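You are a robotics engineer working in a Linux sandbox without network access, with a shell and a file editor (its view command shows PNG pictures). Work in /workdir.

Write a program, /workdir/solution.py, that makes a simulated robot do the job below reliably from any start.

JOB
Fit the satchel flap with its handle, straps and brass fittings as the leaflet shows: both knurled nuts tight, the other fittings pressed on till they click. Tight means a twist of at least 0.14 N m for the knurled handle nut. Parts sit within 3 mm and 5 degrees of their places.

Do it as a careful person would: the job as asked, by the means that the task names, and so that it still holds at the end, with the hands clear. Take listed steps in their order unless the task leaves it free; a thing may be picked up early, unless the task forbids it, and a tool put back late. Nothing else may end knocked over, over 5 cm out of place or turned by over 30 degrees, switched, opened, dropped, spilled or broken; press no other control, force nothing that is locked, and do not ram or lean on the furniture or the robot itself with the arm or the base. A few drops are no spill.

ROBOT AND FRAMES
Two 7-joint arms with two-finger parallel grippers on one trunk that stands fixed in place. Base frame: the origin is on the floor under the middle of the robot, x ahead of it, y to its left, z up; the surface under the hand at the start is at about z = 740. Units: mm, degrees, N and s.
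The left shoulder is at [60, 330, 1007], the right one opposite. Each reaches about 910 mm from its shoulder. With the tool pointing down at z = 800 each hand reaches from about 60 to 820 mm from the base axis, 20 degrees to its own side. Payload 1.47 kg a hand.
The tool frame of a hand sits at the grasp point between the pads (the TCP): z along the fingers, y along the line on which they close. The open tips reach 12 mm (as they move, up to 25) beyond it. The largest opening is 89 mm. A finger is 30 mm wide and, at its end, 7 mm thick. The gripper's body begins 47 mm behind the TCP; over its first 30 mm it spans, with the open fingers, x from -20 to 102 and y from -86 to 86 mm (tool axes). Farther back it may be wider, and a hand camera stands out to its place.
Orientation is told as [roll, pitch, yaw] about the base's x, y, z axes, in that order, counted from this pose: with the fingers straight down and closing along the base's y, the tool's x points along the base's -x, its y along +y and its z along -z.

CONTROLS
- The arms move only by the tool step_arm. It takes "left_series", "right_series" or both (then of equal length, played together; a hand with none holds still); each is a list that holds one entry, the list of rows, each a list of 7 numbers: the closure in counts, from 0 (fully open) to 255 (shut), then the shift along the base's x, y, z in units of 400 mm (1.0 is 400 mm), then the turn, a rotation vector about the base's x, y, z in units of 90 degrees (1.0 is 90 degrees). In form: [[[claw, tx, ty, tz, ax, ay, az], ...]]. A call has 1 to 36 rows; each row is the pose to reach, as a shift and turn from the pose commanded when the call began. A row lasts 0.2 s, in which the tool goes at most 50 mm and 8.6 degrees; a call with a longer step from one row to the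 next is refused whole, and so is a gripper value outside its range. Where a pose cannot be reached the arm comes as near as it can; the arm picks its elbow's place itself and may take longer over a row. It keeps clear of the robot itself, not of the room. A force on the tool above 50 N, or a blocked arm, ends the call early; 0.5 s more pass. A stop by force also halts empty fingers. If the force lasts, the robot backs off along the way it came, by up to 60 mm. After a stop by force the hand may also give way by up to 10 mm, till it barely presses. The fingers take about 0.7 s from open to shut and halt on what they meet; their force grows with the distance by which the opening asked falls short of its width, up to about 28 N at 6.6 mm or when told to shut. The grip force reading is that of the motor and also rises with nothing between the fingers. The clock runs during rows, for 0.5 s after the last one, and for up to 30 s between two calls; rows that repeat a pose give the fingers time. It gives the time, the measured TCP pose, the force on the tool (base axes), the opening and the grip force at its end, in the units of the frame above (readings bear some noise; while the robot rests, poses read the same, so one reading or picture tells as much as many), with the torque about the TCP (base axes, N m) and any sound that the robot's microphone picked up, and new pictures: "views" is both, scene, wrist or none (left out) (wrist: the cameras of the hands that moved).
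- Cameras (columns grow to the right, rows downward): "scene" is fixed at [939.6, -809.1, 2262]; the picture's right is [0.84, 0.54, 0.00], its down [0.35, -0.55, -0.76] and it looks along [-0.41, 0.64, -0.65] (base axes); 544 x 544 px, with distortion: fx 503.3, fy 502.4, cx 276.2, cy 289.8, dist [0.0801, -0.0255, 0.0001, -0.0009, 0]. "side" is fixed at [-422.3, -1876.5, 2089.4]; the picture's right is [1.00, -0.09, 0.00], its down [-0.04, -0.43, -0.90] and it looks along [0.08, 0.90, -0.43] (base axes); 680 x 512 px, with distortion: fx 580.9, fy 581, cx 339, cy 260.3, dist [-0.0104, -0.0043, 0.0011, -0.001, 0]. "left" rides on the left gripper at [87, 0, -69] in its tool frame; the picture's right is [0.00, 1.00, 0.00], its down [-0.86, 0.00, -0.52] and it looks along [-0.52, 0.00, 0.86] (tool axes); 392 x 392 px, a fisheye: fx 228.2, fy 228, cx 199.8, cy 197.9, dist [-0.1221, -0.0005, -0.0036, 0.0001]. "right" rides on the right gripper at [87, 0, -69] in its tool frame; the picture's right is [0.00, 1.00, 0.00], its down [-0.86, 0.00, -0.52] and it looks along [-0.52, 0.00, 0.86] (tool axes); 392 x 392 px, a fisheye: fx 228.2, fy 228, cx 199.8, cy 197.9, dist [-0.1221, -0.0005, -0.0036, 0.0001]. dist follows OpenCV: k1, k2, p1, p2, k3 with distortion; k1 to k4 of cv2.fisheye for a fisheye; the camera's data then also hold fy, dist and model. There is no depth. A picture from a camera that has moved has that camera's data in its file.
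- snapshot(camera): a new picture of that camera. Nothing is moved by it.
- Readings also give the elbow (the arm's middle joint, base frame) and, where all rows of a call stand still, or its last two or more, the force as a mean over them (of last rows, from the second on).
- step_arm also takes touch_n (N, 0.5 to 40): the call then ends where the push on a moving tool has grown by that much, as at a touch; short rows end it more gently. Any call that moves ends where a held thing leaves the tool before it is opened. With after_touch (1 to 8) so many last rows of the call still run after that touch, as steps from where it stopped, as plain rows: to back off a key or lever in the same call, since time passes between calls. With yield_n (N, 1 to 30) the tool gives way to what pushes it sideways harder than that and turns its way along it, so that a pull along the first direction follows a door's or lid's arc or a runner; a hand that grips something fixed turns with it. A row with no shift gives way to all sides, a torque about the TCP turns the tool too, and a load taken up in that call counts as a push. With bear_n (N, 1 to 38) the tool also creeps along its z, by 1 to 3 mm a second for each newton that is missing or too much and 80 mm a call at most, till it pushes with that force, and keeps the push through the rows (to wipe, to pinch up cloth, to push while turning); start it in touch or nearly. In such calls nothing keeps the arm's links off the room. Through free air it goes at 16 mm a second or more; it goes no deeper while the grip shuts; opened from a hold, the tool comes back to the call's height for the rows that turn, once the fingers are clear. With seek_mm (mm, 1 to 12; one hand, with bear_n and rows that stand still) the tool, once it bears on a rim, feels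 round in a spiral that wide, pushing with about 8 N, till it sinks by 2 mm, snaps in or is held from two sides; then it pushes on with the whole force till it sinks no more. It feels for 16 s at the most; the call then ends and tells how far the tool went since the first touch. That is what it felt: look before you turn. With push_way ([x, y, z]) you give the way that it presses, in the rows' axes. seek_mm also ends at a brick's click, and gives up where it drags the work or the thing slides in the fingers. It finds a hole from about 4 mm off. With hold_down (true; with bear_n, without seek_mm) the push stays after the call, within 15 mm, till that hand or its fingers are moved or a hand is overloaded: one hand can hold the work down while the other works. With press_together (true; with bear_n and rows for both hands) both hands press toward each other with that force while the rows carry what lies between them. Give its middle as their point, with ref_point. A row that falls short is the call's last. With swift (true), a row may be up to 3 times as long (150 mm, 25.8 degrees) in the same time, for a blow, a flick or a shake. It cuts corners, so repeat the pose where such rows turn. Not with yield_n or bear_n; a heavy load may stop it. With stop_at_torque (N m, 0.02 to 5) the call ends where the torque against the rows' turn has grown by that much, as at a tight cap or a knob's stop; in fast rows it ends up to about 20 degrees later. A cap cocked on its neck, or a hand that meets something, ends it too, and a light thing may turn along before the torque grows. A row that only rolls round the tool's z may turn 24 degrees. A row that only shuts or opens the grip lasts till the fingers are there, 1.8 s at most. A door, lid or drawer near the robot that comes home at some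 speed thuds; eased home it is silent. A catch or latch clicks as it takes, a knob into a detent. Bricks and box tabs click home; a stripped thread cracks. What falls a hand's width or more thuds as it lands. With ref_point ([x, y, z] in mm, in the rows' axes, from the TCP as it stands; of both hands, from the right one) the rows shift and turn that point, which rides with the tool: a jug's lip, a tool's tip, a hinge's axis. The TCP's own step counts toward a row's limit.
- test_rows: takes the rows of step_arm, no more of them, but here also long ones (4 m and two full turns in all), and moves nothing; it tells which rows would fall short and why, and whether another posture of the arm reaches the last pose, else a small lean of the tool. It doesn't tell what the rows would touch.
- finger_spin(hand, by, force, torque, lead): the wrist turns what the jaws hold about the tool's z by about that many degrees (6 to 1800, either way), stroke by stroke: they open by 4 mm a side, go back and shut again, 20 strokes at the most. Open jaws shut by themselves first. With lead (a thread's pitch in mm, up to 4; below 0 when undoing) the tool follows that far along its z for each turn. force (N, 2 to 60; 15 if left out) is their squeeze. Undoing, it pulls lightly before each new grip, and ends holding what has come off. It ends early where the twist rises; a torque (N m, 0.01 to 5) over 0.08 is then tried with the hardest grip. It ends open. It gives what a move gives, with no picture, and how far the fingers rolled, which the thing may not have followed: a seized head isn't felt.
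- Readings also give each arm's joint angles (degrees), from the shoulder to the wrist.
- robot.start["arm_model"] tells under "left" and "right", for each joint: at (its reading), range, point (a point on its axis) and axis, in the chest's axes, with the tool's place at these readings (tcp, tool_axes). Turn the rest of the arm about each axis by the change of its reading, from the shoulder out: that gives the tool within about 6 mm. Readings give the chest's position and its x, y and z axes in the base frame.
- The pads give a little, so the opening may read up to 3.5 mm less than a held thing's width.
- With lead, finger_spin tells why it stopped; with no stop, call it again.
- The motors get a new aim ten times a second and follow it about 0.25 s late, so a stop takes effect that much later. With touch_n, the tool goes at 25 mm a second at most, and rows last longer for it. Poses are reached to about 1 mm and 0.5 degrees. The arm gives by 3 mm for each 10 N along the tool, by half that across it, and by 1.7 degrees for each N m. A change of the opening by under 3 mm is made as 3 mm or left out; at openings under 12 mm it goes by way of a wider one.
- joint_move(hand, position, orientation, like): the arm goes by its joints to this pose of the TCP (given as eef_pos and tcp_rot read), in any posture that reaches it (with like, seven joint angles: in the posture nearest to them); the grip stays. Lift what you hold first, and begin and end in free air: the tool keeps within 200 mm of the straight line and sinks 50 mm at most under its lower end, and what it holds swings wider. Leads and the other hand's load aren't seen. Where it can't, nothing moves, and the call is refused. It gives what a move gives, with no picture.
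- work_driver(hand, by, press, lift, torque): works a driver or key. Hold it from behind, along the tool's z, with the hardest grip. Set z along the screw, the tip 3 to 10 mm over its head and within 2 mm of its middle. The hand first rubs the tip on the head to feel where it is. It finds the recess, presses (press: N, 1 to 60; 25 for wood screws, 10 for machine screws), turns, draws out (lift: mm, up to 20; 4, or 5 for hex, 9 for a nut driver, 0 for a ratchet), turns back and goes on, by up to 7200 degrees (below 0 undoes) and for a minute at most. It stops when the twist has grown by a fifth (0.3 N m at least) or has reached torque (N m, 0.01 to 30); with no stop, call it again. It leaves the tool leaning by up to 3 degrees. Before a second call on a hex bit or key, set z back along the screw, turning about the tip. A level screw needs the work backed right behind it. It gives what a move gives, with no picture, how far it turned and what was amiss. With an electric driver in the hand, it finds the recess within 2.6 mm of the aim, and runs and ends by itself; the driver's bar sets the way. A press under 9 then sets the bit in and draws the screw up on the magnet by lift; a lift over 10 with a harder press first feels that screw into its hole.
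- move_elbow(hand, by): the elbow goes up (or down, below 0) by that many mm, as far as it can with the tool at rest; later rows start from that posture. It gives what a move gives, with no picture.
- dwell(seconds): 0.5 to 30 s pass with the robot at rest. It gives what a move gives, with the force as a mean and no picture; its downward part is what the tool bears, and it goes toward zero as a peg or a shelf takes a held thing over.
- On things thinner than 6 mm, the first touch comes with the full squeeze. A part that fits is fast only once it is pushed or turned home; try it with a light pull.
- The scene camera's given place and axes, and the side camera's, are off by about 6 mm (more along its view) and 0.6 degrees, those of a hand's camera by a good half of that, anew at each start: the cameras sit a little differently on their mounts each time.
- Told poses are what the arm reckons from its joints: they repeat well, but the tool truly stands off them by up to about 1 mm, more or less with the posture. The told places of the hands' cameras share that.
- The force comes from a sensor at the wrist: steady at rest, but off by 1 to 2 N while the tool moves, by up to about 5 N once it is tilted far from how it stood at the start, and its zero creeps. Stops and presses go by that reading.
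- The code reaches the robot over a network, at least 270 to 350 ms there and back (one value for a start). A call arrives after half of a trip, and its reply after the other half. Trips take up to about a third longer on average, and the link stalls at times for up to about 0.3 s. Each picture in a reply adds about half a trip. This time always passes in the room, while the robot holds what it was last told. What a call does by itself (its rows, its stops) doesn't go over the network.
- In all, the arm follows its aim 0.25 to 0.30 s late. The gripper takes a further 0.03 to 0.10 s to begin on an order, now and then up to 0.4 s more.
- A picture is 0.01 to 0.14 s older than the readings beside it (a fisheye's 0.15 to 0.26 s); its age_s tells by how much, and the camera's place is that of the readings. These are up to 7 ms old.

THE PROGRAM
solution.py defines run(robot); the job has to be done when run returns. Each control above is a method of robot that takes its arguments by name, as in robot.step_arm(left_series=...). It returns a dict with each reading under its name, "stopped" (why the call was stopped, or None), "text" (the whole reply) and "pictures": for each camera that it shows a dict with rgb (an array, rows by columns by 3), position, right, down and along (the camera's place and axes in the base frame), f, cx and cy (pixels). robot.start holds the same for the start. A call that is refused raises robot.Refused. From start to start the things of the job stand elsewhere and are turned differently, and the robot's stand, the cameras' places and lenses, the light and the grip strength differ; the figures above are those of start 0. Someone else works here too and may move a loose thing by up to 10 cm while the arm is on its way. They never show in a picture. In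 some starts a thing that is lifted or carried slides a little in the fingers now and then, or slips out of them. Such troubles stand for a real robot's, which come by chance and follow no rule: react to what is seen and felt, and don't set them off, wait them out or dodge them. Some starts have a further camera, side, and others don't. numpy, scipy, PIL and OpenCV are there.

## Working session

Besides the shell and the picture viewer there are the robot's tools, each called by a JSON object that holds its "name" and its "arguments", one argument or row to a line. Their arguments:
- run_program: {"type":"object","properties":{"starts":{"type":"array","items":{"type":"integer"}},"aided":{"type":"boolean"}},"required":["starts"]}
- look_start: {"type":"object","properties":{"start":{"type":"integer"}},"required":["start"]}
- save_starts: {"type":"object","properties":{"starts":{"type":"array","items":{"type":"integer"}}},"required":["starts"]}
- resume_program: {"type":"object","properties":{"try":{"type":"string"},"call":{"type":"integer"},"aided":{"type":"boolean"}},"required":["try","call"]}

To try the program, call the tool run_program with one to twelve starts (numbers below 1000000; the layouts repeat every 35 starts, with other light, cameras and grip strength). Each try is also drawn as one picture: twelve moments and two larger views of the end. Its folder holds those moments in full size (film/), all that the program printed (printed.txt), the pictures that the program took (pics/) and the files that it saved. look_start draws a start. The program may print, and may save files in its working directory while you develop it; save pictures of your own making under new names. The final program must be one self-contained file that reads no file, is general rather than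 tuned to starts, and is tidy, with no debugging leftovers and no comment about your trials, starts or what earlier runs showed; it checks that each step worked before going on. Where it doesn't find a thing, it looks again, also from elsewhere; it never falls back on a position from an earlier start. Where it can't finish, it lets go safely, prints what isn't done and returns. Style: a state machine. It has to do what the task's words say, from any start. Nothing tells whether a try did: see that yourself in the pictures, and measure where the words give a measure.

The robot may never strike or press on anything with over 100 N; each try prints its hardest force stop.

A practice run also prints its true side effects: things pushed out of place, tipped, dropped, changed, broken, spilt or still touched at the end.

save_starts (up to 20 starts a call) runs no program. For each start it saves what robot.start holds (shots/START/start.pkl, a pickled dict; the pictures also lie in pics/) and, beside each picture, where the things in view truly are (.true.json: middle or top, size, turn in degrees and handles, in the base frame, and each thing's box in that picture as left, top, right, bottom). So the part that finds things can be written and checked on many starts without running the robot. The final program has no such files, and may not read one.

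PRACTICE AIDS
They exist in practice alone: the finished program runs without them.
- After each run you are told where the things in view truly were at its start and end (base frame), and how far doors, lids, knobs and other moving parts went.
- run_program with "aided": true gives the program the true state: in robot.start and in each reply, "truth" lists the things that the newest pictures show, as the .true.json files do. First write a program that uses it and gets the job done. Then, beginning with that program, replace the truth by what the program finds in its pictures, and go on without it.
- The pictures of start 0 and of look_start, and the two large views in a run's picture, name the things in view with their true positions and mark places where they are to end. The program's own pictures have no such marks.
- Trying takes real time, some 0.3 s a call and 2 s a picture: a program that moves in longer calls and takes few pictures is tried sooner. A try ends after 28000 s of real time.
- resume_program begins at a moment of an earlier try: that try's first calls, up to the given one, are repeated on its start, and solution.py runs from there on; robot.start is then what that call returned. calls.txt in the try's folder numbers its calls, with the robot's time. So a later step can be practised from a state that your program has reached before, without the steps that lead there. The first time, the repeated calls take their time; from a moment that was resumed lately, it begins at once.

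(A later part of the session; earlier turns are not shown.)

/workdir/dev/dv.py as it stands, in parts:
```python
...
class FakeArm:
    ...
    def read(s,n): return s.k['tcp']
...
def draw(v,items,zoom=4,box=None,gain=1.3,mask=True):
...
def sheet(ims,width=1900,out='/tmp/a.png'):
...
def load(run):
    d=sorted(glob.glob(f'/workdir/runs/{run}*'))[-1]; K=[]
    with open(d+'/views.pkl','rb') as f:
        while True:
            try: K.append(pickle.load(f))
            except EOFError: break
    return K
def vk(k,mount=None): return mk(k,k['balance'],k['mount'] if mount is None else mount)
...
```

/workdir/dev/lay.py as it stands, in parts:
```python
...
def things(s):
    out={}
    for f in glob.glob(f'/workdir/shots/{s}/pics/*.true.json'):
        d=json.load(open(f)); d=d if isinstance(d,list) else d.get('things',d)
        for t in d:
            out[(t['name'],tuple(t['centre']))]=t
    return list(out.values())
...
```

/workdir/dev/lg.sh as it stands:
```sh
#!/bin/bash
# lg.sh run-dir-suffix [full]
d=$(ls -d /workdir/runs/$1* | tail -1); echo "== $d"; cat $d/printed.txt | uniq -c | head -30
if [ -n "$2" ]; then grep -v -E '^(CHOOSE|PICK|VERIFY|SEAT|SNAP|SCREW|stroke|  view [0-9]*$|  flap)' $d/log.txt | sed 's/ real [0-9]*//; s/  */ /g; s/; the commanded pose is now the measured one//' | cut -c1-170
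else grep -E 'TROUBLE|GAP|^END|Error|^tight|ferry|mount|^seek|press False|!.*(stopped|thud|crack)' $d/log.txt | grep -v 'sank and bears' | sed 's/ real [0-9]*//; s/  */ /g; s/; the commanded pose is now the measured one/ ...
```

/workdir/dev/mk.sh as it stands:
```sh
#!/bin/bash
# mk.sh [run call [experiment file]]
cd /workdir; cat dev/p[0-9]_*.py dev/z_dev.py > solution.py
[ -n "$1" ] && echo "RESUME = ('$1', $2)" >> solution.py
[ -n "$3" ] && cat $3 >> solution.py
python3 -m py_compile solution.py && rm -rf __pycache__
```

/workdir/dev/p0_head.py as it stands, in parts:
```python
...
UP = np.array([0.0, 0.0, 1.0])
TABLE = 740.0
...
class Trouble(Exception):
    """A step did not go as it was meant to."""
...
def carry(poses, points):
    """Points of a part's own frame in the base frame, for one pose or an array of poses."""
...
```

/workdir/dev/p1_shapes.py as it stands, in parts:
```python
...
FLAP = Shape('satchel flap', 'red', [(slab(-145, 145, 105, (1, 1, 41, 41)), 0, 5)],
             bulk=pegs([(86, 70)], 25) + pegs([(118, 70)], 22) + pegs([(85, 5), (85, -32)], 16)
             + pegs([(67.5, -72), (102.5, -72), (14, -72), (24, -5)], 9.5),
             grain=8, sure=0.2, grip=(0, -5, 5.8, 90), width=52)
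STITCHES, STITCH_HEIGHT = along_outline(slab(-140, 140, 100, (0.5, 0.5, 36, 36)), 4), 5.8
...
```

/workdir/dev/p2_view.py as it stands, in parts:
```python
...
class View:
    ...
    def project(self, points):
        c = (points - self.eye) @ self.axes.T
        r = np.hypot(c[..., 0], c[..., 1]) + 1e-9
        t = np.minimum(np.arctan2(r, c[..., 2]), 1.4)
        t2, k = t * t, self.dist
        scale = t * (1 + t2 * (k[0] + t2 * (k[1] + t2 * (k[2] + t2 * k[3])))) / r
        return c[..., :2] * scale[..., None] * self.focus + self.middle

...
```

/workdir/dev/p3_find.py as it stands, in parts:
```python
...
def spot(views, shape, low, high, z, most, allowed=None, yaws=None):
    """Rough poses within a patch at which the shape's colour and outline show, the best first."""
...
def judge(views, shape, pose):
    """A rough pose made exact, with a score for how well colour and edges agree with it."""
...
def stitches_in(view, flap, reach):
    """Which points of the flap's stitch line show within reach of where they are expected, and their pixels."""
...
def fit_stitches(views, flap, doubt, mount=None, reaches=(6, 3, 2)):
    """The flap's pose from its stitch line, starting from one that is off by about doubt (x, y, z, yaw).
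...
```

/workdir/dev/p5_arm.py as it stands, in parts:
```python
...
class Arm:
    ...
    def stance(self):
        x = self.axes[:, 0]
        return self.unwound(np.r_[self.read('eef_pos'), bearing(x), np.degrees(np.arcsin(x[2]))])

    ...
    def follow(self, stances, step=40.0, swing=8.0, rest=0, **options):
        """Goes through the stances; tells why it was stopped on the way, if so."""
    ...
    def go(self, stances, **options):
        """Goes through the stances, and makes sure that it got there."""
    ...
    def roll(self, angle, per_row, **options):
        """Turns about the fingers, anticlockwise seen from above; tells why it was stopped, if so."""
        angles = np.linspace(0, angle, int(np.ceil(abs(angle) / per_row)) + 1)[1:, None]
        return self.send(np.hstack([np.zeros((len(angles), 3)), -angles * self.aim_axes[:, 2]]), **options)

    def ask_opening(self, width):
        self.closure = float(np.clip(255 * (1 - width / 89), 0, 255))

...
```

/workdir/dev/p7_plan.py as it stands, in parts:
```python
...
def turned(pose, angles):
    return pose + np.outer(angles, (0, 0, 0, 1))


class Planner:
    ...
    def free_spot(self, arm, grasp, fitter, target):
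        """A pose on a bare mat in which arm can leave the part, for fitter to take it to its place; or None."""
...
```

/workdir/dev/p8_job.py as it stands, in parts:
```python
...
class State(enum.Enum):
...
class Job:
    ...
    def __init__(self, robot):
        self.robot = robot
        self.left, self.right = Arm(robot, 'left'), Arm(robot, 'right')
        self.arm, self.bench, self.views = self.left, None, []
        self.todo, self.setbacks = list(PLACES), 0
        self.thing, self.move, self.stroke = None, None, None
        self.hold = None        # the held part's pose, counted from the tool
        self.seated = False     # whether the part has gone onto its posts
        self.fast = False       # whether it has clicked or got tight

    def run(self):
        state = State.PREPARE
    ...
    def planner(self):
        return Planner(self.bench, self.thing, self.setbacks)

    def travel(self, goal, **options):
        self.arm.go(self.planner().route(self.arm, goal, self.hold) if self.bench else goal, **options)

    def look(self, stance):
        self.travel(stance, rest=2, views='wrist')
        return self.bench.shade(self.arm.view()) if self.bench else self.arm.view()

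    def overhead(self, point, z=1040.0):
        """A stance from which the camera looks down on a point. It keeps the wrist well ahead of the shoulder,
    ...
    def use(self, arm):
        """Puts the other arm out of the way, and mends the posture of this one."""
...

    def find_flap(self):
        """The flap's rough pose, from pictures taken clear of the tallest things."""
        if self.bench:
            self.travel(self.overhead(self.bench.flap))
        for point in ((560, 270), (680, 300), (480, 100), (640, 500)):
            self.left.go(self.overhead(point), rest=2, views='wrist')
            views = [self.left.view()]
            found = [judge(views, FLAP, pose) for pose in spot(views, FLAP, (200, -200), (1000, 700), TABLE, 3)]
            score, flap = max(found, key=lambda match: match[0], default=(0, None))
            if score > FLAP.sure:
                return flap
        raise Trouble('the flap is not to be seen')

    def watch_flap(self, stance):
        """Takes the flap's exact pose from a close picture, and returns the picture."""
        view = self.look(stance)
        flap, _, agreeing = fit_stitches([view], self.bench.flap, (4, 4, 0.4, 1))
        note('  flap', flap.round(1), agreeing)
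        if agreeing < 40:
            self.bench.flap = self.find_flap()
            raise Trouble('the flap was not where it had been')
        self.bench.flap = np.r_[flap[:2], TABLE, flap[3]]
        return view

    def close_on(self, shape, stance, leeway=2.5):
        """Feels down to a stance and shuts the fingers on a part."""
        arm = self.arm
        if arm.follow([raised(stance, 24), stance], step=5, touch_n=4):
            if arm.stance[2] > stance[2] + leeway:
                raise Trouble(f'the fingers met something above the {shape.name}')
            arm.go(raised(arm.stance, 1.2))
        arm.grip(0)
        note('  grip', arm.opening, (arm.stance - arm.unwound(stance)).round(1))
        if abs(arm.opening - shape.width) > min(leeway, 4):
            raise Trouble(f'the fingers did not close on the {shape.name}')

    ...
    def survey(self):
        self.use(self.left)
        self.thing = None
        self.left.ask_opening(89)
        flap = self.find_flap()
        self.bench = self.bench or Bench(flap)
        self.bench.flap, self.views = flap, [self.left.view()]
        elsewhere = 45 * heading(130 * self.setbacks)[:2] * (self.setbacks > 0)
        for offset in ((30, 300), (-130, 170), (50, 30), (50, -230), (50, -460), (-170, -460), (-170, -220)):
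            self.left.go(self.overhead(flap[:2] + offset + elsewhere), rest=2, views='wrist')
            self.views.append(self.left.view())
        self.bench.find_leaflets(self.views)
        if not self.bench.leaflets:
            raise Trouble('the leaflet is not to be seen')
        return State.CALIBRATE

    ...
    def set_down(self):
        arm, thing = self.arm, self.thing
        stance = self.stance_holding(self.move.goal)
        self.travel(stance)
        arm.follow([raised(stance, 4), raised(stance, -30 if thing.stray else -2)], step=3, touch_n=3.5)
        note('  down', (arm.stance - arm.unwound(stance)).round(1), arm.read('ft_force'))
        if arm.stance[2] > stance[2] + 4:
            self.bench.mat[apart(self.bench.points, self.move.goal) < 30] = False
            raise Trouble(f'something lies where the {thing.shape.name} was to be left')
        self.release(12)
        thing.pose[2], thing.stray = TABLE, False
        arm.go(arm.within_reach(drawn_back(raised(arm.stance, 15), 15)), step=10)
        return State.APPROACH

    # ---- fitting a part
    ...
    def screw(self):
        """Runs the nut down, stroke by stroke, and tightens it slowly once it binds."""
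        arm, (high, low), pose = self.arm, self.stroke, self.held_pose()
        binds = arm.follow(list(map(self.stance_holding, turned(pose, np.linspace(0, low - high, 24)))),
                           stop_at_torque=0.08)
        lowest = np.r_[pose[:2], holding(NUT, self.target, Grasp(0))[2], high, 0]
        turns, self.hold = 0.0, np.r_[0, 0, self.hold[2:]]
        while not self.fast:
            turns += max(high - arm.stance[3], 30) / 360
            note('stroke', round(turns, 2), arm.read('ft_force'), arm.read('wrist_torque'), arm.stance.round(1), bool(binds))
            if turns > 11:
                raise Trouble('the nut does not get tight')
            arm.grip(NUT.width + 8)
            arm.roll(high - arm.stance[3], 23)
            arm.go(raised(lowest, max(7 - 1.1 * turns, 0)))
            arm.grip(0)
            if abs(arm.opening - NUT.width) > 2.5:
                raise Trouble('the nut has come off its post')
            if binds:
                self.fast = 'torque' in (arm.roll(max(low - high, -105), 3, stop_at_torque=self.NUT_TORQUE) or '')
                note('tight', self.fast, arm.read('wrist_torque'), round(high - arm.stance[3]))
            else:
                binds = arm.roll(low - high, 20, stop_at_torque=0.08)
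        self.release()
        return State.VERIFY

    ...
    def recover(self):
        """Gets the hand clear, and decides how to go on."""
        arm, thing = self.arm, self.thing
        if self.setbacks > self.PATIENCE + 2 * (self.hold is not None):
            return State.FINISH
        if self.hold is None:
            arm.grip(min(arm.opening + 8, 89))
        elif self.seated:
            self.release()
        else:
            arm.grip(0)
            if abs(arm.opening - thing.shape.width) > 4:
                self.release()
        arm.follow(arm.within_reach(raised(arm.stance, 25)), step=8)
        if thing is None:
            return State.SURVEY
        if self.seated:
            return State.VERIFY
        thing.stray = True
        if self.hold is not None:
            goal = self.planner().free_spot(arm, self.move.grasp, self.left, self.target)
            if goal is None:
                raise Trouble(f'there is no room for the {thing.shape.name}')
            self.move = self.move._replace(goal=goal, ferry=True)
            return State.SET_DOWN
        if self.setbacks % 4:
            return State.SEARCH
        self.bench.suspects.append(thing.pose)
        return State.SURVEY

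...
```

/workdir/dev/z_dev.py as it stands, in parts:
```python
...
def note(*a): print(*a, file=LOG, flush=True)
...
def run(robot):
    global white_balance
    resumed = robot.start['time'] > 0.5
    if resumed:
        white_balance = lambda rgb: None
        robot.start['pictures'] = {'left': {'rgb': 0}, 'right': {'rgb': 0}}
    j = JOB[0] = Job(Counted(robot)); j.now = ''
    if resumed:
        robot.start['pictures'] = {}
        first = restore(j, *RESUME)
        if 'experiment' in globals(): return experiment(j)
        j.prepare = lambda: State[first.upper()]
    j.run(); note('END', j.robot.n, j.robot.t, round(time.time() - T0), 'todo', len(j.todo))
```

View /workdir/runs/028_start0/film.png

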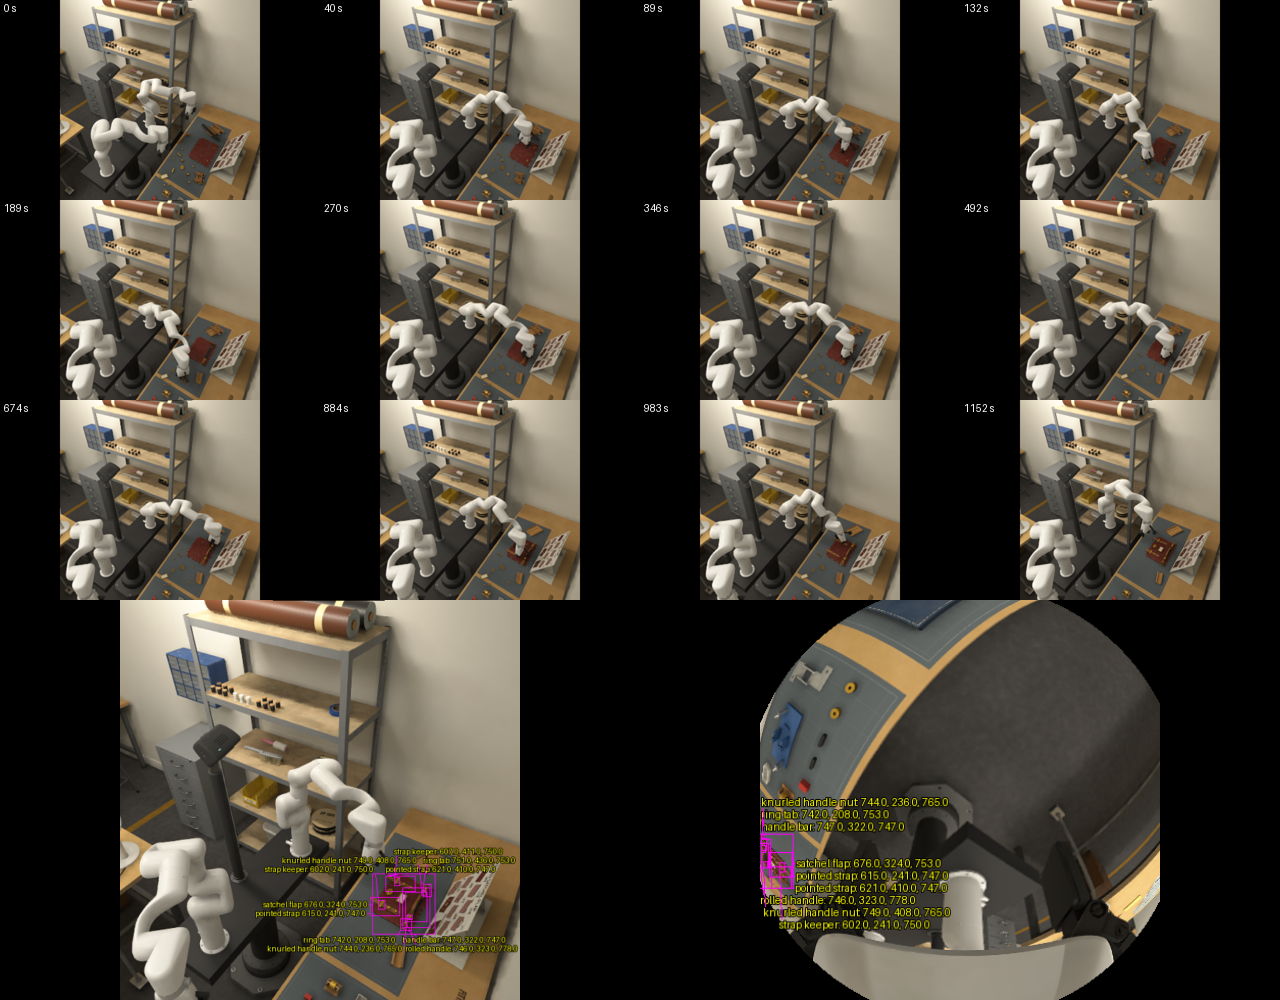

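```bash
cd /workdir; grep -h '^  flap' runs/028_start{0,1,5,9}/log.txt | awk '{printf "%s ", $NF}'; echo; dev/lg.sh 028_start0 f | grep -B12 -A14 'TROUBLE'; grep -A3 '^SCREW' runs/028_start[01]/log.txt | cut -c1-220| sed 's/  */ /g'; dev/lg.sh 028_start5 f | sed -n '/t 3[5-9][0-9] /,$p' | grep -v 'not done' | awk '/pointed/{f=1} f' | head -120
```

```text
136 134 46 97 57 97 55 89 73 104 43 62 66 102 87 79 41 88 49 61 45 62 75 98 81 86 86 105 79 98 53 77 55 68 82 103 45 94 94 150 68 96 65 100 125 172 70 113 94 133 94 140 55 99 54 78 64 87 89 119 89 133 84 109 72 94 72 115 71 89 108 123 83 131 75 133 72 114 62 112 110 126 50 87 79 113 37 36 0 32 0 36 
 move 2 left 0.0 0.0 0.0 [749. 325. 753. 448.] [469.4 364.3 740. 77.2] J [ 17. -2. -22.]
 grip 14.0 [-0. 0.4 -0.4 0. -0.1]
ALIGN call 67 t 218 rolled handle
 view 27 true [-0.1 0.9] z 769.0 771.6 yaw 88.0 88.3 tilt 0
held rolled handle [ 0.18 -0.54 0. 0.27] 0.42
lower [ 0.6 -0.3 0.1 0.2 -0.1] [-0.4 -0.1 2.8]
 view 28 true [-0.8 0. ] z 751.0 753.1 yaw 88.0 88.6 tilt 0
verify rolled handle [-0.8 -0.6 0. -0. ] 0.41
APPROACH call 73 t 231 knurled handle nut
 view 29 true [-0.5 -0.3] z 740.0 740.0 yaw -29.0 0.0 tilt 0
 move 1 left 330.0 0.0 0.0 [746. 239. 757. 313.] [575.6 113.6 740. 0. ] J [16. 27. 7.]
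 grip 0.0 [-0.3 0.4 -0. 0.2 -0.1]
 TROUBLE Trouble('the fingers did not close on the knurled handle nut')
RECOVER call 77 t 243 knurled handle nut
SEARCH call 79 t 246 knurled handle nut
 view 30 true [-51.6 -35.6] z 740.0 740.0 yaw -21.0 0.0 tilt 0
APPROACH call 80 t 249 knurled handle nut
 view 31 true [ 0.7 -0.3] z 740.0 740.0 yaw -21.0 0.0 tilt 0
 move 4 left 330.0 0.0 0.0 [746. 239. 757. 313.] [523.7 78.6 740. 0. ] J [20. 21. 8.]
 grip 18.7 [-0.1 0.4 0.1 -0. 0. ]
ALIGN call 83 t 257 knurled handle nut
 view 32 true [-0.5 0.3] z 772.0 771.9 yaw 87.0 107.5 tilt 0
held knurled handle nut [-1.1 -0.1 0. 0. ] 0.69
lower [-0. -0.6 6.9 0.1 0. ] [-0.4 -0.7 -0.1]
tight False [ 0.04 -0.02 0. ] 105
tight False [ 0.06 -0.01 0. ] 105
tight False [ 0.08 -0.06 -0.01] 105
runs/028_start0/log.txt:SCREW call 86 t 266 real 272 knurled handle nut
runs/028_start0/log.txt-stroke 0.08 [-0.6 -0.4 0.2] [ 0.04 -0.02 0. ] [747.2 239.6 793.6 49.2 -0.1] True
runs/028_start0/log.txt-tight False [ 0.04 -0.02 0. ] 105
runs/028_start0/log.txt-stroke 0.37 [-0.1 -0.4 0. ] [ 0.04 -0.02 0. ] [746.7 238.5 792.9 -27.5 -0. ] True
--
runs/028_start0/log.txt:SCREW call 202 t 572 real 711 knurled handle nut
runs/028_start0/log.txt-stroke 0.47 [ 0. 0.3 -3. ] [ 0. -0.05 -0.01] [752.2 408.6 790.3 -78.3 -0.2] False
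runs/028_start0/log.txt-stroke 0.94 [-2.5 -1.6 1. ] [ 0. -0.09 0.01] [751.6 409. 793.4 -78.5 0.3] False
runs/028_start0/log.txt-stroke 1.42 [-0.3 0.2 -0.1] [ 0.01 -0.04 0.01] [751.5 410. 792. -78.7 0. ] False
--
runs/028_start1/log.txt:SCREW call 71 t 246 real 245 knurled handle nut
runs/028_start1/log.txt-stroke 0.08 [0. 0.2 0.3] [-0.08 0. 0. ] [716.7 207.2 790.3 71.9 -0. ] True
runs/028_start1/log.txt-tight False [-0.06 0. -0.01] 105
runs/028_start1/log.txt-stroke 0.38 [0.3 0.6 0.4] [-0.06 0. -0.01] [716.4 207.2 792.6 -30.8 -0. ] True
--
runs/028_start1/log.txt:SCREW call 199 t 597 real 710 knurled handle nut
runs/028_start1/log.txt-stroke 0.47 [ 0.6 0.3 -2.3] [-0.05 0.08 -0.02] [719. 378.9 790.5 -80.9 -0. ] False
runs/028_start1/log.txt-stroke 0.95 [0.5 0.6 0.1] [-0.06 0. -0.03] [719.3 378.4 792.6 -81. -0.1] False
runs/028_start1/log.txt-stroke 1.42 [0.8 0.6 0.4] [-0.06 0.02 0.01] [718.9 378. 791.6 -80.8 -0. ] False
APPROACH call 216 t 542 pointed strap
 view 33 true [-3.6 0.7] z 754.0 754.0 yaw -101.0 -10.7 tilt 0
 move 4 left 0.0 0.0 0.0 [490. 190. 745. 362.] [523.9 592.6 754. 349.1] J [-16. 23. -14.]
 grip 22.1 [-0.4 0.1 -0. 0. -0. ]
ALIGN call 219 t 552 pointed strap
 view 34 true [-0.4 0.5] z 767.0 766.9 yaw -88.0 1.8 tilt 0
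 view 35 true [ 6. -0.3] z 991.0 1014.4 yaw -97.0 -6.6 tilt 15
 TROUBLE Trouble('the flap was not where it had been')
RECOVER call 222 t 563 pointed strap
SET_DOWN call 224 t 566 pointed strap
 down [0.3 0.1 0.3 0.1 0.1] [ 0.3 -0.5 1.7]
APPROACH call 228 t 577 pointed strap
 view 36 true [-0.3 -0.1] z 740.0 740.0 yaw -170.0 -79.9 tilt 0
 move 13 left 0.0 0.0 0.0 [383. 474. 745. 264.] [332.4 200.1 740. -79.6] J [ 30. -16. -3.]
 grip 22.1 [ 0.2 0.1 0.2 0.2 -0. ]
ALIGN call 231 t 584 pointed strap
 view 37 true [-0.4 0.2] z 767.0 767.2 yaw 174.0 -95.8 tilt 0
 view 38 true [ 6.3 -1. ] z 992.0 1014.8 yaw -97.0 -6.6 tilt 15
 TROUBLE Trouble('the flap was not where it had been')
RECOVER call 234 t 595 pointed strap
SET_DOWN call 236 t 599 pointed strap
 down [-0.1 -0.3 0. 0.2 -0.1] [ 0. -0.2 1.5]
APPROACH call 240 t 609 pointed strap
 view 39 true [-0.9 0.4] z 740.0 740.0 yaw -50.0 40.2 tilt 0
 move 11 left 180.0 0.0 0.0 [378. 470. 745. 266.] [401.3 44.9 740. 40.4] J [20. 9. 18.]
 grip 22.1 [ 0.3 -0.6 0.4 -0. -0.2]
ALIGN call 244 t 622 pointed strap
 view 40 true [ 0.3 -0. ] z 767.0 767.2 yaw 176.0 -94.3 tilt 1
 view 41 true [ 5.3 -1.2] z 997.0 1014.1 yaw 83.0 173.2 tilt 16
 view 42 true [ 9.1 -0.1] z 988.0 1014.6 yaw 88.0 177.3 tilt 26
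 view 43 true [ 6.3 -3.2] z 995.0 1014.9 yaw 62.0 151.5 tilt 19
 TROUBLE Trouble('the flap was not where it had been')
RECOVER call 250 t 643 pointed strap
SET_DOWN call 252 t 647 pointed strap
 down [-0.2 -0.3 0.2 0.1 0.1] [ 0.1 -0.7 1.4]
APPROACH call 256 t 657 pointed strap
 view 44 true [0.2 0.4] z 740.0 740.0 yaw -30.0 60.1 tilt 0
 move 8 left 0.0 0.0 0.0 [467. 189. 745. 362.] [ 388. 17.7 740. -299.7] J [40. 9. 2.]
 grip 22.1 [-0.1 0.2 0.1 -0.3 -0.2]
ALIGN call 260 t 670 pointed strap
 view 45 true [0.2 0.3] z 767.0 767.0 yaw -88.0 1.8 tilt 0
 view 46 true [ 6.5 -0.8] z 991.0 1014.4 yaw -97.0 -6.8 tilt 15
 TROUBLE Trouble('the flap was not where it had been')
RECOVER call 263 t 680 pointed strap
SET_DOWN call 265 t 683 pointed strap
 down [-0.1 0. 0. 0.1 -0.1] [ 0.2 -0.1 1.2]
APPROACH call 270 t 695 pointed strap
 view 47 true [ 0.1 -0. ] z 740.0 740.0 yaw 130.0 -139.9 tilt 0
 move 22 left 180.0 0.0 0.0 [383. 475. 745. 264.] [ 387.6 32.1 740. -139.7] J [45. 8. -1.]
 grip 22.1 [ 0.4 0.1 0.2 -0.1 0.1]
ALIGN call 274 t 708 pointed strap
 view 48 true [-0.5 0.4] z 767.0 766.8 yaw 174.0 -96.1 tilt 0
 ! 278 ['heard: thud', 'stopped in row 5 (left hand): the held thing left the tool']
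 TROUBLE Trouble('the part slipped out of the fingers')
RECOVER call 278 t 721 pointed strap
SEARCH call 281 t 725 pointed strap
 view 49 true [ 52.3 -40. ] z 737.0 1014.4 yaw -33.0 176.7 tilt 159
APPROACH call 284 t 733 pointed strap
 view 50 true [ 6.2 14.3] z 737.0 754.0 yaw -33.0 59.9 tilt 159
 view 51 true [ 5.8 12.4] z 737.0 754.0 yaw -33.0 -119.4 tilt 159
 move 43 left 180.0 5.0 0.0 [383. 475. 745. 264.] [ 667.3 247.8 754. -479. ] J [ 22. 35. -13.]
 TROUBLE Trouble('the fingers met something above the pointed strap')
RECOVER call 287 t 748 pointed strap
SEARCH call 289 t 751 pointed strap
 view 52 true [4.7 9.2] z 737.0 754.0 yaw -33.0 -119.0 tilt 159
APPROACH call 290 t 755 pointed strap
 view 53 true [0.9 3.4] z 737.0 754.0 yaw -33.0 -120.1 tilt 159
 move 35 left 180.0 5.0 0.0 [383. 475. 745. 264.] [ 671.3 254.5 754. -479. ] J [ 20. 35. -13.]
 TROUBLE Trouble('the fingers met something above the pointed strap')
RECOVER call 292 t 766 pointed strap
SEARCH call 294 t 769 pointed strap
 view 54 true [ 1.7 -0.5] z 739.0 754.0 yaw -27.0 -119.0 tilt 174
APPROACH call 295 t 773 pointed strap
 view 55 true [-2.4 -0.8] z 739.0 754.0 yaw -27.0 -116.7 tilt 174
 move 71 left 0.0 0.0 0.0 [383. 475. 745. 264.] [ 673.2 251.9 754. -476.5] J [-3. 38. 15.]
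 TROUBLE Trouble('the fingers met something above the pointed strap')
RECOVER call 297 t 784 pointed strap
SURVEY call 299 t 788 pointed strap
CALIBRATE call 308 t 814 
 mount [-4.33 1.74 -3.82 -0.24 0.53 -0.08] [544.5 277.5 740.6 271.7] 534
LIST_PARTS call 312 t 837 
 parts strap(535,652,754):0.41 strap(650,206,747):0.42 frame(708,-148,740):0.53 lock(339,91,740):0.54 keeper(456,-136,740):0.55 keeper(514,-183,740):0.46 cap(486,-40,740)
APPROACH call 312 t 837 pointed strap
 view 69 true [23. 48.] z 739.0 747.0 yaw -27.0 63.5 tilt 174
 move 255 left 0.0 0.0 0.0 ferry [374. 298. 740. 300.] [649.4 205.9 747. 63.6] J [ 23. 34. -16.]
 grip 0.0 [-0.4 -0.1 0.2 0.1 -0. ]
 TROUBLE Trouble('the fingers did not close on the pointed strap')
RECOVER call 315 t 853 pointed strap
SEARCH call 317 t 856 pointed strap
 view 70 true [23.6 48.1] z 739.0 747.0 yaw -27.0 63.6 tilt 174
APPROACH call 318 t 860 pointed strap
 view 71 true [24.3 47.9] z 739.0 747.0 yaw -27.0 62.5 tilt 174
 move 239 left 180.0 0.0 -16.0 ferry [374. 228. 740. 240.] [649.8 205.3 747. 63.5] J [ 4. 34. 7.]
 grip 0.0 [-0.4 0.3 0.6 0.1 -0.1]
 TROUBLE Trouble('the fingers did not close on the pointed strap')
RECOVER call 321 t 872 pointed strap
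SEARCH call 323 t 875 pointed strap
 view 72 true [23.2 48.7] z 739.0 747.0 yaw -27.0 63.5 tilt 174
APPROACH call 324 t 880 pointed strap
 view 73 true [24.2 48.4] z 739.0 747.0 yaw -27.0 62.9 tilt 174
 move 248 left 180 0 54 ferry [388. 298. 740. 260.] [649.1 205.1 747. 63.9] J [ 9. 30. 8.]
 grip 0.0 [-0.4 0.1 0.1 -0.1 0.1]
 TROUBLE Trouble('the fingers did not close on the pointed strap')
RECOVER call 327 t 892 pointed strap
SEARCH call 329 t 894 pointed strap
 view 74 true [23.9 48.9] z 739.0 747.0 yaw -27.0 63.9 tilt 174
APPROACH call 330 t 900 pointed strap
 view 75 true [24.2 48.4] z 739.0 747.0 yaw -27.0 62.9 tilt 174
 move 209 left 0 0 -54 ferry [374. 284. 740. 60.] [649.2 206. 747. 63.6] J [ 29. 31. -16.]
 grip 0.0 [ 0.2 0.8 0.5 -0.2 0.1]
 TROUBLE Trouble('the fingers did not close on the pointed strap')
RECOVER call 333 t 910 pointed strap
FINISH call 333 t 910 pointed strap
END 335 915.6 937 todo 12
```

```bash
cd /workdir; cat > /tmp/a.py <<'E'
exec(open('/workdir/dev/dv.py').read())
ims=[]
for run,idx in (('028_start5',(34,37,45)),('028_start9',(13,14)),('028_start0',(27,))):
  K=load(run)
  for i in idx:
    k=K[i]; v=vk(k); fl=k['flap']
    if run=='028_start5': fl=np.array([544.3,277.8,740,271.3])
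    im=draw(v,[],zoom=2)
    sh,px=stitches_in(v,fl,3)
    P=v.project(carry(fl,STITCHES[0]+STITCH_HEIGHT*UP))
    for u in P: cv2.circle(im,tuple(int(c) for c in (u+.5)*2),1,(0,255,255),-1)
    for u in px[sh]: cv2.circle(im,tuple(int(c) for c in (u+.5)*2),2,(0,255,0),-1)
    print(run,i,k['state'],sh.sum(),fl)
    ims.append(im[:660,80:710])
sheet(ims)
E
python3 /tmp/a.py; dev/lg.sh 028_start9 f | sed -n '14,50p' | cut -c1-150
```

```text
028_start5 34 align 39 [544.3 277.8 740.  271.3]
028_start5 37 align 54 [544.3 277.8 740.  271.3]
028_start5 45 align 75 [544.3 277.8 740.  271.3]
028_start9 13 approach 57 [414.04 227.77 740.   276.17]
028_start9 14 align 36 [414.04 227.77 740.   276.17]
028_start0 27 align 74 [679.37 326.46 740.   268.43]
SURVEY call 2 t 8 
CALIBRATE call 10 t 29 
 mount [-0.39 1.04 8.65 -0.63 0.35 0.19] [414. 227.8 740.6 276.2] 490
LIST_PARTS call 14 t 52 
 parts bar(481,449,754):0.24 handle(228,272,740):0.33 strap(482,570,754):0.39 strap(482,509,754):0.37 tab(399,-28,754):0.37 tab(421,-84,754):0.37 fram
APPROACH call 14 t 52 handle bar
 view 13 true [-0.6 -0.2] z 754.0 754.0 yaw 0.0 -0.4 tilt 0
 move 1 left 0.0 0.0 0.0 [484. 235. 745. 276.] [480.5 448.7 754. -0.2] J [ 5. 6. -21.]
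 grip 28.1 [ 0.2 0.7 -0.2 0.2 -0.1]
ALIGN call 19 t 98 handle bar
 view 14 true [-0.9 0.2] z 772.0 771.8 yaw -84.0 -83.8 tilt 0
 view 15 true [ 5.5 -0.1] z 982.0 1015.5 yaw -7.0 -6.9 tilt 15
 view 16 true [9.9 0.6] z 960.0 1015.5 yaw -3.0 -2.7 tilt 26
 view 17 true [ 6.8 -3.3] z 975.0 1016.1 yaw -28.0 -28.4 tilt 19
 view 18 true [7.1 3.3] z 971.0 1015.3 yaw 16.0 16.4 tilt 20
 TROUBLE Trouble('the flap is not to be seen')
RECOVER call 25 t 117 handle bar
 TROUBLE Trouble('there is no room for the handle bar')
RECOVER call 27 t 120 handle bar
 TROUBLE Trouble('there is no room for the handle bar')
RECOVER call 29 t 123 handle bar
 TROUBLE Trouble('there is no room for the handle bar')
RECOVER call 31 t 126 handle bar
 TROUBLE Trouble('there is no room for the handle bar')
RECOVER call 33 t 129 handle bar
 TROUBLE Trouble('there is no room for the handle bar')
RECOVER call 35 t 132 handle bar
 TROUBLE Trouble('there is no room for the handle bar')
RECOVER call 37 t 134 handle bar
 TROUBLE Trouble('there is no room for the handle bar')
RECOVER call 39 t 137 handle bar
 TROUBLE Trouble('there is no room for the handle bar')
RECOVER call 41 t 140 handle bar
 TROUBLE Trouble('there is no room for the handle bar')
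RECOVER call 43 t 143 handle bar
 TROUBLE Trouble('there is no room for the handle bar')
RECOVER call 45 t 146 handle bar
```

View /tmp/a.png

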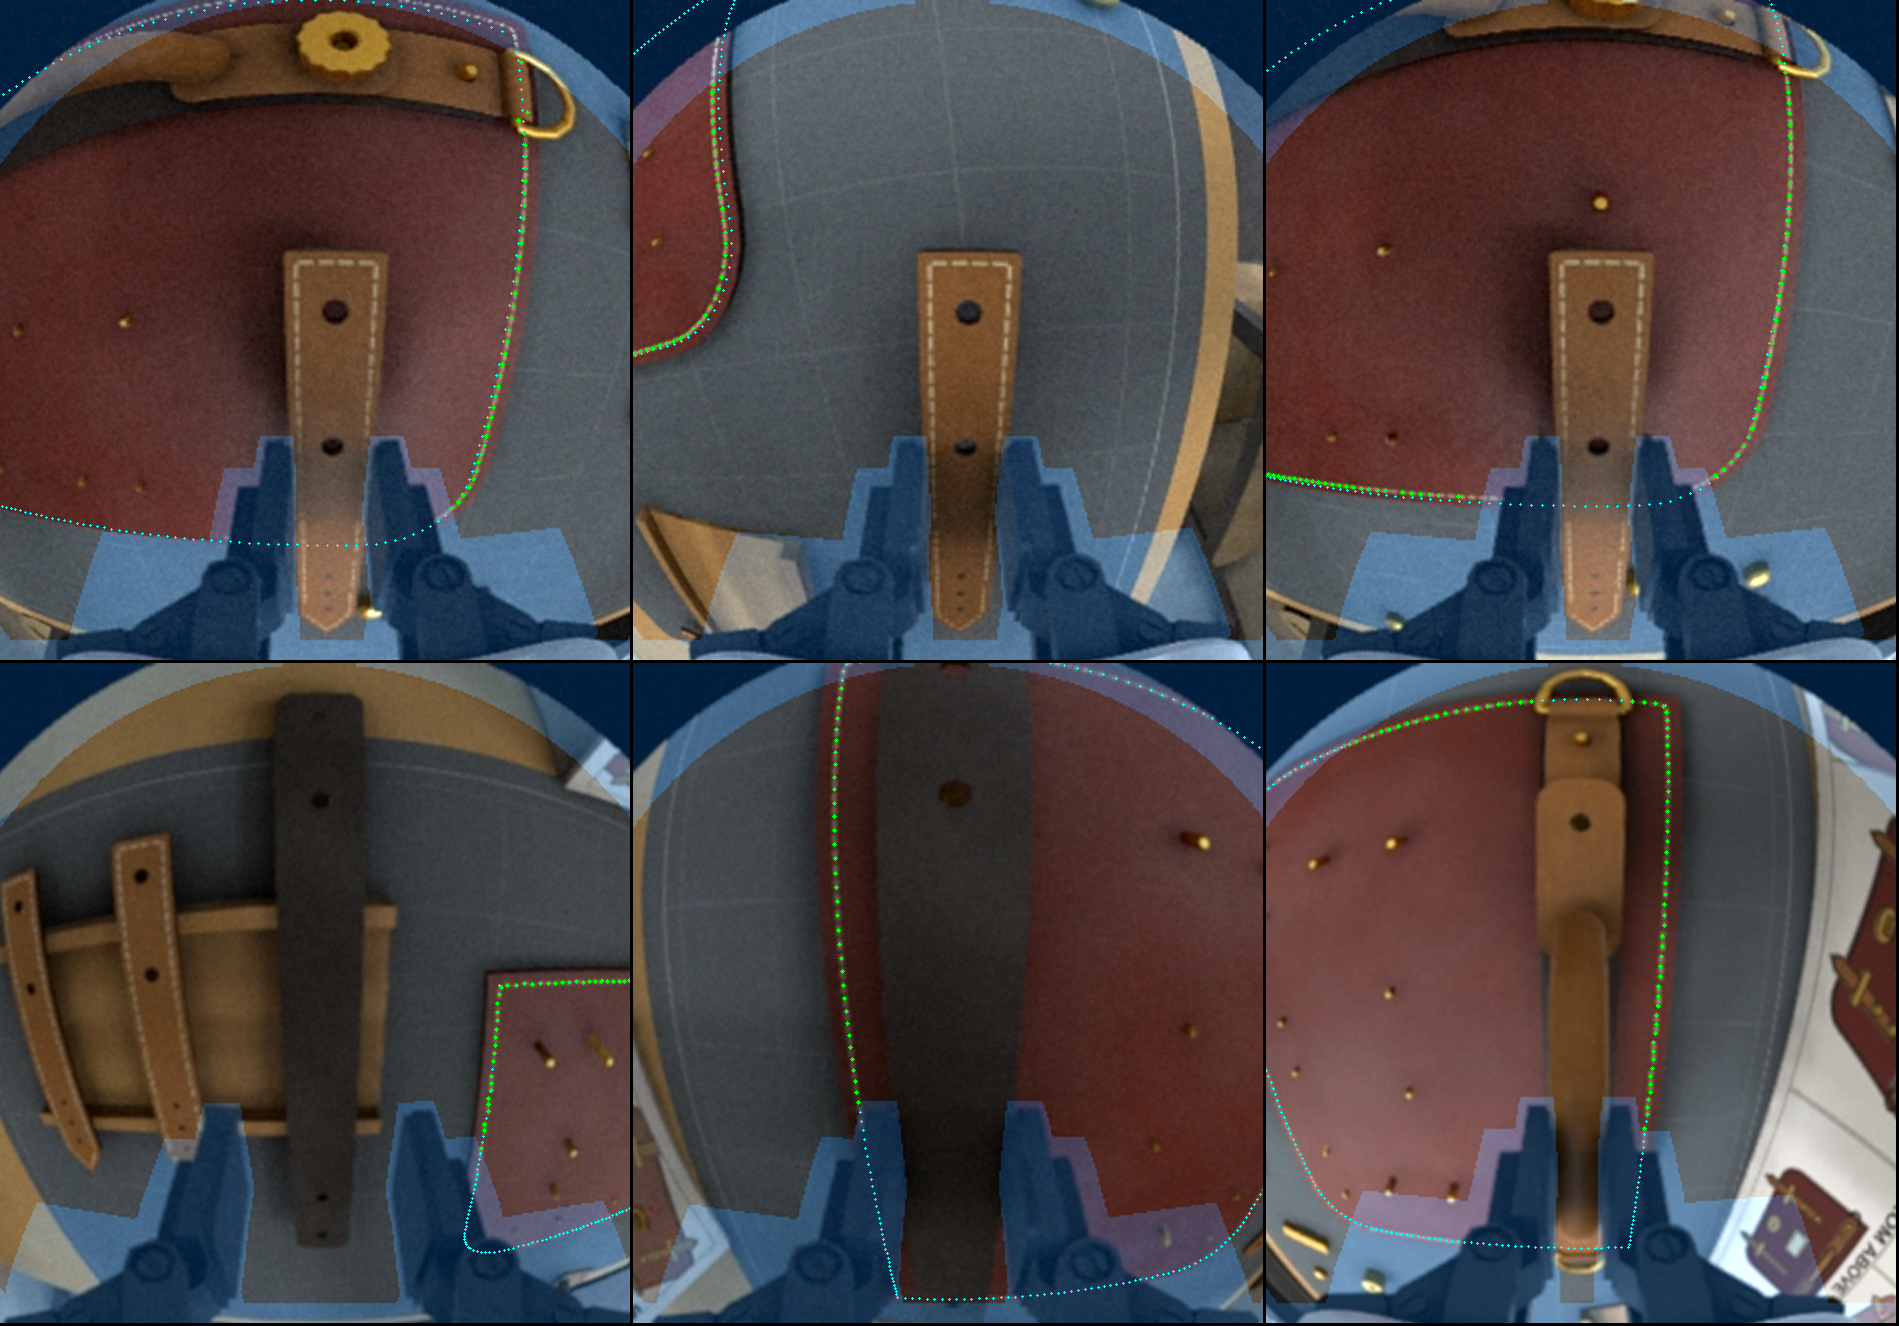

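```bash
cd /workdir; for s in 0 1; do dev/lg.sh 028_start$s f | awk '/keeper/{f=1} f' | tail -n +2| grep -v -E 'parts|^ view|^ALIGN|^ grip' | awk '/APPROACH.*keeper/{g=1} g' | cut -c1-110; done; cat > /tmp/a.py <<'E'
exec(open('/workdir/dev/dv.py').read())
for run,idx in (('028_start5',(0,35,38,41,42,43,56,57,58)),('028_start9',(0,1,15,16)),('028_start0',(0,1)),('028_start1',(0,1))):
  K=load(run)
  for i in idx:
    k=K[i]; views=[vk(k)]
    found = [judge(views, FLAP, pose) for pose in spot(views, FLAP, (200, -200), (1000, 700), TABLE, 3)]
    print(run,i,k['state'],[(round(float(s),2),p.round().tolist(),fit_stitches(views,p,(8,8,8,2))[2]) for s,p in found])
E
python3 /tmp/a.py
```

```text
APPROACH call 396 t 1021 strap keeper
 move 1 left 180.0 0.0 0.0 [611. 412. 745. 268.] [552.4 -17.3 740. 101. ] J [22. 35. 16.]
held strap keeper [-0.25 -0.08 0. -0.39] 0.58
lower [ 0.2 -0.6 1.2 -0. -0. ] [-0.3 -0.5 0.4]
 bear 7 [611.7 411. 775.1 87.9 -0. ] [-0.8 -1. 5.9] 7
 bear 14 [611.6 411. 775. 88. 0.1] [-1.9 -0.4 13.6] 7
 ! 406 ['heard: snap']
 bear 21 [611.6 410.8 774.1 87.9 0.1] [-3.5 -1.2 20.2] 8
 bear 1 [611.8 410.8 774.1 87.9 0.1] [ 1.2 -1.8 -0.4] 8
press True 0.0
verify strap keeper [0.8 0.2 0. 0.1] 0.64
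APPROACH call 410 t 1054 name card frame
 move 17 left 180.0 0.0 0.0 [675. 324. 745. 268.] [ 518.3 -107.7 740. 53.9] J [27. 43. 23.]
held name card frame [ 0.1 -0.4 0. 0.16] 0.53
lower [ 0.3 -0.6 1.1 0.1 -0.1] [-0.6 -0.2 0.3]
 bear 7 [675. 323.6 771.9 87.4 -0.2] [-1.1 -0.8 6.9] 8
 ! 420 ['heard: snap']
 bear 14 [674.5 323.5 770.9 87.4 -0.2] [-3.4 -1.2 14.9] 9
 bear 1 [674.6 323.5 770.9 87.4 -0.2] [ 1.4 -1.6 -0.2] 9
press True -0.1
verify name card frame [0.3 0.1 0. 0.1] 0.58
APPROACH call 424 t 1091 oval turn lock
 move 2 left 180.0 0.0 0.0 [608. 327. 745. 268.] [607.6 52.3 740. 109.5] J [19. 37. 10.]
held oval turn lock [-0.94 -0.24 0. 0.1 ] 0.59
lower [-0.1 -0.8 3.9 0.3 -0. ] [-0.4 -0.3 -0.6]
seek [ 1.3 -2.2 1.2 -0. 0.2] [3.4 0.8 8.1]
 bear 7 [607.6 325.4 772.6 87.4 0.2] [5.1 0. 6. ] 9
 bear 14 [607.3 325.4 772.3 87.4 0.2] [ 2.9 -0.4 14. ] 9
 ! 436 ['heard: snap']
 bear 21 [606.9 325.7 770.9 87.4 0.1] [ 3.3 -0.1 13.3] 10
 bear 1 [604.8 325.3 770.9 87.5 -0. ] [ 0.9 -0.2 3. ] 10
press True -0.4
verify oval turn lock [ 0.8 -0.2 0. -0.6] 0.66
FINISH call 441 t 1146 
END 443 1152.2 1352 todo 0
APPROACH call 386 t 1017 strap keeper
 move 12 right 0.0 0.0 0.0 ferry [610. -89. 740. 20.] [ 676. -115.6 740. 32.6] J [-12. 56. 50.]
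SET_DOWN call 391 t 1034 strap keeper
 down [ 0.6 0. -0.2 0.2 0.1] [-0.2 0. 0.9]
APPROACH call 395 t 1043 strap keeper
 move 1 left 0.0 0.0 0.0 [578. 379. 745. 449.] [612.3 -90.6 740. 21.2] J [31. 56. 12.]
held strap keeper [-0.02 0.14 0. -0.2 ] 0.6
lower [ 0.4 -0. 3.7 -0.3 -0.1] [ 0.4 0. -0.5]
seek [ 0.9 5. 1. -0.2 0.5] [-5.5 -0.5 7.1]
 bear 7 [579.1 383.1 775.6 89.5 0.6] [-4.1 0.5 8.1] 7
 bear 14 [579.2 383.1 775.5 89.5 0.6] [-4.3 -0.6 15.1] 7
 ! 409 ['heard: snap']
 bear 21 [579. 383. 774.8 89.5 0.5] [-4.6 -0.3 19.7] 8
 bear 1 [579.4 383.7 774.6 89.5 0.5] [ 0.3 -0.9 -3.1] 8
press True -0.1
verify strap keeper [-0.8 0.1 0. 0.6] 0.73
APPROACH call 413 t 1103 name card frame
 move 15 left 180.0 0.0 0.0 [645. 298. 745. 449.] [ 552. -141. 740. 177.4] J [37. 52. 11.]
held name card frame [-0.06 -0. 0. 0. ] 0.62
lower [-0. 0.3 1.3 0.1 -0.1] [-0.2 0.1 -0.7]
 bear 7 [644.5 297.6 772.1 -91.4 -0.1] [-1.8 0.6 6.8] 8
 ! 423 ['heard: snap']
 bear 14 [644.4 297.7 771. -91.4 -0. ] [-2.8 1.3 11.3] 9
 bear 1 [644.5 297.7 771. -91.4 -0. ] [-0.4 0.6 -1. ] 9
press True -0.2
verify name card frame [ 0.2 -0.2 0. 0. ] 0.65
APPROACH call 427 t 1140 oval turn lock
 move 2 left 180.0 0.0 0.0 [577. 299. 745. 449.] [506.8 0.9 740. 83.5] J [19. 27. 19.]
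held oval turn lock [ 0. 0.56 0. -2.45] 0.52
lower [ 0.3 0.3 3.9 0.1 -0.2] [0. 0.1 0.3]
seek [-0.4 0.5 1. -3.9 0.3] [-0.1 -5.1 9.4]
 bear 7 [576. 300.8 772.5 -91.9 0.2] [ 1.3 -4. 8.3] 9
 bear 14 [575.9 301.2 772.3 -91.9 0.2] [-0.4 -2.8 15.4] 9
 ! 439 ['heard: snap']
 bear 21 [575.5 301. 770.6 -91.9 0.2] [-1.5 -3.1 21.2] 10
 bear 1 [574.2 303.1 770. -92. -0. ] [ 1.2 -2.2 -0.6] 10
press True -1.4
verify oval turn lock [ 0.5 0.1 0. -0.6] 0.65
FINISH call 443 t 1195 
END 445 1200.5 1364 todo 0
028_start5 0 survey [(0.42, [550.0, 276.0, 740.0, 272.0], 57)]
028_start5 35 align [(0.18, [519.0, 268.0, 740.0, 106.0], 9), (0.22, [462.0, 406.0, 740.0, 174.0], 1)]
028_start5 38 align [(0.17, [518.0, 267.0, 740.0, 107.0], 3), (0.21, [459.0, 405.0, 740.0, 176.0], 4)]
028_start5 41 align [(0.14, [484.0, 405.0, 740.0, 354.0], 2)]
028_start5 42 align []
028_start5 43 align [(0.28, [523.0, 276.0, 740.0, 272.0], 10), (0.17, [735.0, 291.0, 740.0, 91.0], 0)]
028_start5 56 survey [(0.4, [545.0, 277.0, 740.0, 272.0], 41)]
028_start5 57 survey [(0.4, [545.0, 277.0, 740.0, 272.0], 41)]
028_start5 58 survey [(0.24, [506.0, 317.0, 740.0, 2.0], 7)]
028_start9 0 survey [(0.42, [419.0, 231.0, 740.0, 276.0], 0)]
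028_start9 1 survey [(0.42, [419.0, 231.0, 740.0, 276.0], 0)]
028_start9 15 align []
028_start9 16 align []
028_start0 0 survey [(0.47, [707.0, 332.0, 740.0, 268.0], 33)]
028_start0 1 survey [(0.47, [707.0, 332.0, 740.0, 268.0], 33)]
028_start1 0 survey [(0.39, [646.0, 295.0, 740.0, 269.0], 102)]
028_start1 1 survey [(0.39, [646.0, 295.0, 740.0, 269.0], 102)]
```

```bash
cd /workdir; python3 - <<'E'
def sub(path, a, b):
    s=open(path).read(); assert a in s, (path,a); open(path,'w').write(s.replace(a,b))
p='dev/p8_job.py'
s=open(p).read()
a=s.index("    def find_flap(self):"); b=s.index("    def close_on(self")
s=s[:a]+'''    def find_flap(self):
        """The flap's rough pose, from pictures taken with an empty hand, clear of the tallest things."""
        self.use(self.left)
        self.left.ask_opening(89)
        points, found = [(560, 270), (680, 300), (480, 100), (640, 500)], []
        if self.bench:
            points.insert(0, self.bench.flap)
            self.travel(self.overhead(self.bench.flap))
        for point in points:
            self.left.go(self.overhead(point), rest=2, views='wrist')
            views = [self.left.view()]
            found += [judge(views, FLAP, pose) for pose in spot(views, FLAP, (200, -200), (1000, 700), TABLE, 3)]
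            score, flap = max(found, key=lambda match: match[0], default=(0, None))
            if score > FLAP.sure + 0.1:
                break
        if score < FLAP.sure:
            raise Trouble('the flap is not to be seen')
        self.flap_moved = False
        return flap

    def watch_flap(self, stance):
        """Takes the flap's exact pose from a close picture, and returns the picture."""
        view = self.look(stance)
        flap, _, agreeing = fit_stitches([view], self.bench.flap, (2, 2, 0.3, 0.5))
        note('  flap', flap.round(1), agreeing)
        self.flap_moved = agreeing < 18
        if self.flap_moved:
            raise Trouble('the flap is not where it was')
        self.bench.flap = np.r_[flap[:2], TABLE, flap[3]]
        return view

'''+s[b:]
open(p,'w').write(s)
sub(p,"""        self.use(self.left)
        self.thing = None
        self.left.ask_opening(89)
        flap = self.find_flap()
""","""        self.thing = None
        flap = self.find_flap()
""")
sub(p,"""        self.fast = False       # whether it has clicked or got tight
""","""        self.fast = False       # whether it has clicked or got tight
        self.flap_moved = False
""")
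sub(p,"""step=10)
        return State.APPROACH
""","""step=10)
        return State.SURVEY if self.flap_moved else State.APPROACH
""")
sub(p,"""        if self.seated:
            return State.VERIFY
        thing.stray = True
        if self.hold is not None:
            goal = self.planner().free_spot(arm, self.move.grasp, self.left, self.target)
            if goal is None:
                raise Trouble(f'there is no room for the {thing.shape.name}')
            self.move = self.move._replace(goal=goal, ferry=True)
            return State.SET_DOWN
        if self.setbacks % 4:
""","""        if self.seated:
            if self.flap_moved:
                self.bench.flap = self.find_flap()
            return State.VERIFY
        thing.stray = True
        if self.hold is not None:
            goal = self.planner().free_spot(arm, self.move.grasp, self.left, self.target)
            self.move = self.move._replace(goal=thing.pose if goal is None else goal, ferry=True)
            return State.SET_DOWN
        if self.setbacks % 4 and not self.flap_moved:
""")
sub(p,"        thing.pose[2], thing.stray = TABLE, False\n","        thing.pose[2], thing.stray = self.move.goal[2], False\n")
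sub(p,"""        binds = arm.follow(list(map(self.stance_holding, turned(pose, np.linspace(0, low - high, 24)))),
                           stop_at_torque=0.08)
""","""        arm.follow(list(map(self.stance_holding, turned(pose, np.linspace(0, low - high, 24)))), stop_at_torque=0.14)
""")
sub(p,"turns, self.hold = 0.0, np.r_[0, 0, self.hold[2:]]","turns, binds, self.hold = 0.0, False, np.r_[0, 0, self.hold[2:]]")
sub(p,"""                note('tight', self.fast, arm.read('wrist_torque'), round(high - arm.stance[3]))
            else:
                binds = arm.roll(low - high, 20, stop_at_torque=0.08)
""","""                note('tight', self.fast, arm.read('wrist_torque'), round(high - arm.stance[3]))
            binds = not binds and arm.roll(low - high, 20, stop_at_torque=0.08)
""")
sub('dev/p1_shapes.py',"grain=8, sure=0.2,","grain=8, sure=0.24,")
p='dev/z_dev.py'
sub(p,"    j.run(); note('END',","    import cProfile, pstats\n    pr = cProfile.Profile(time.process_time); pr.runcall(j.run); pstats.Stats(pr, stream=open('prof.txt', 'w')).sort_stats('cumtime').print_stats(45)\n    note('END',")
E
dev/mk.sh
```

```text
(no output)
```

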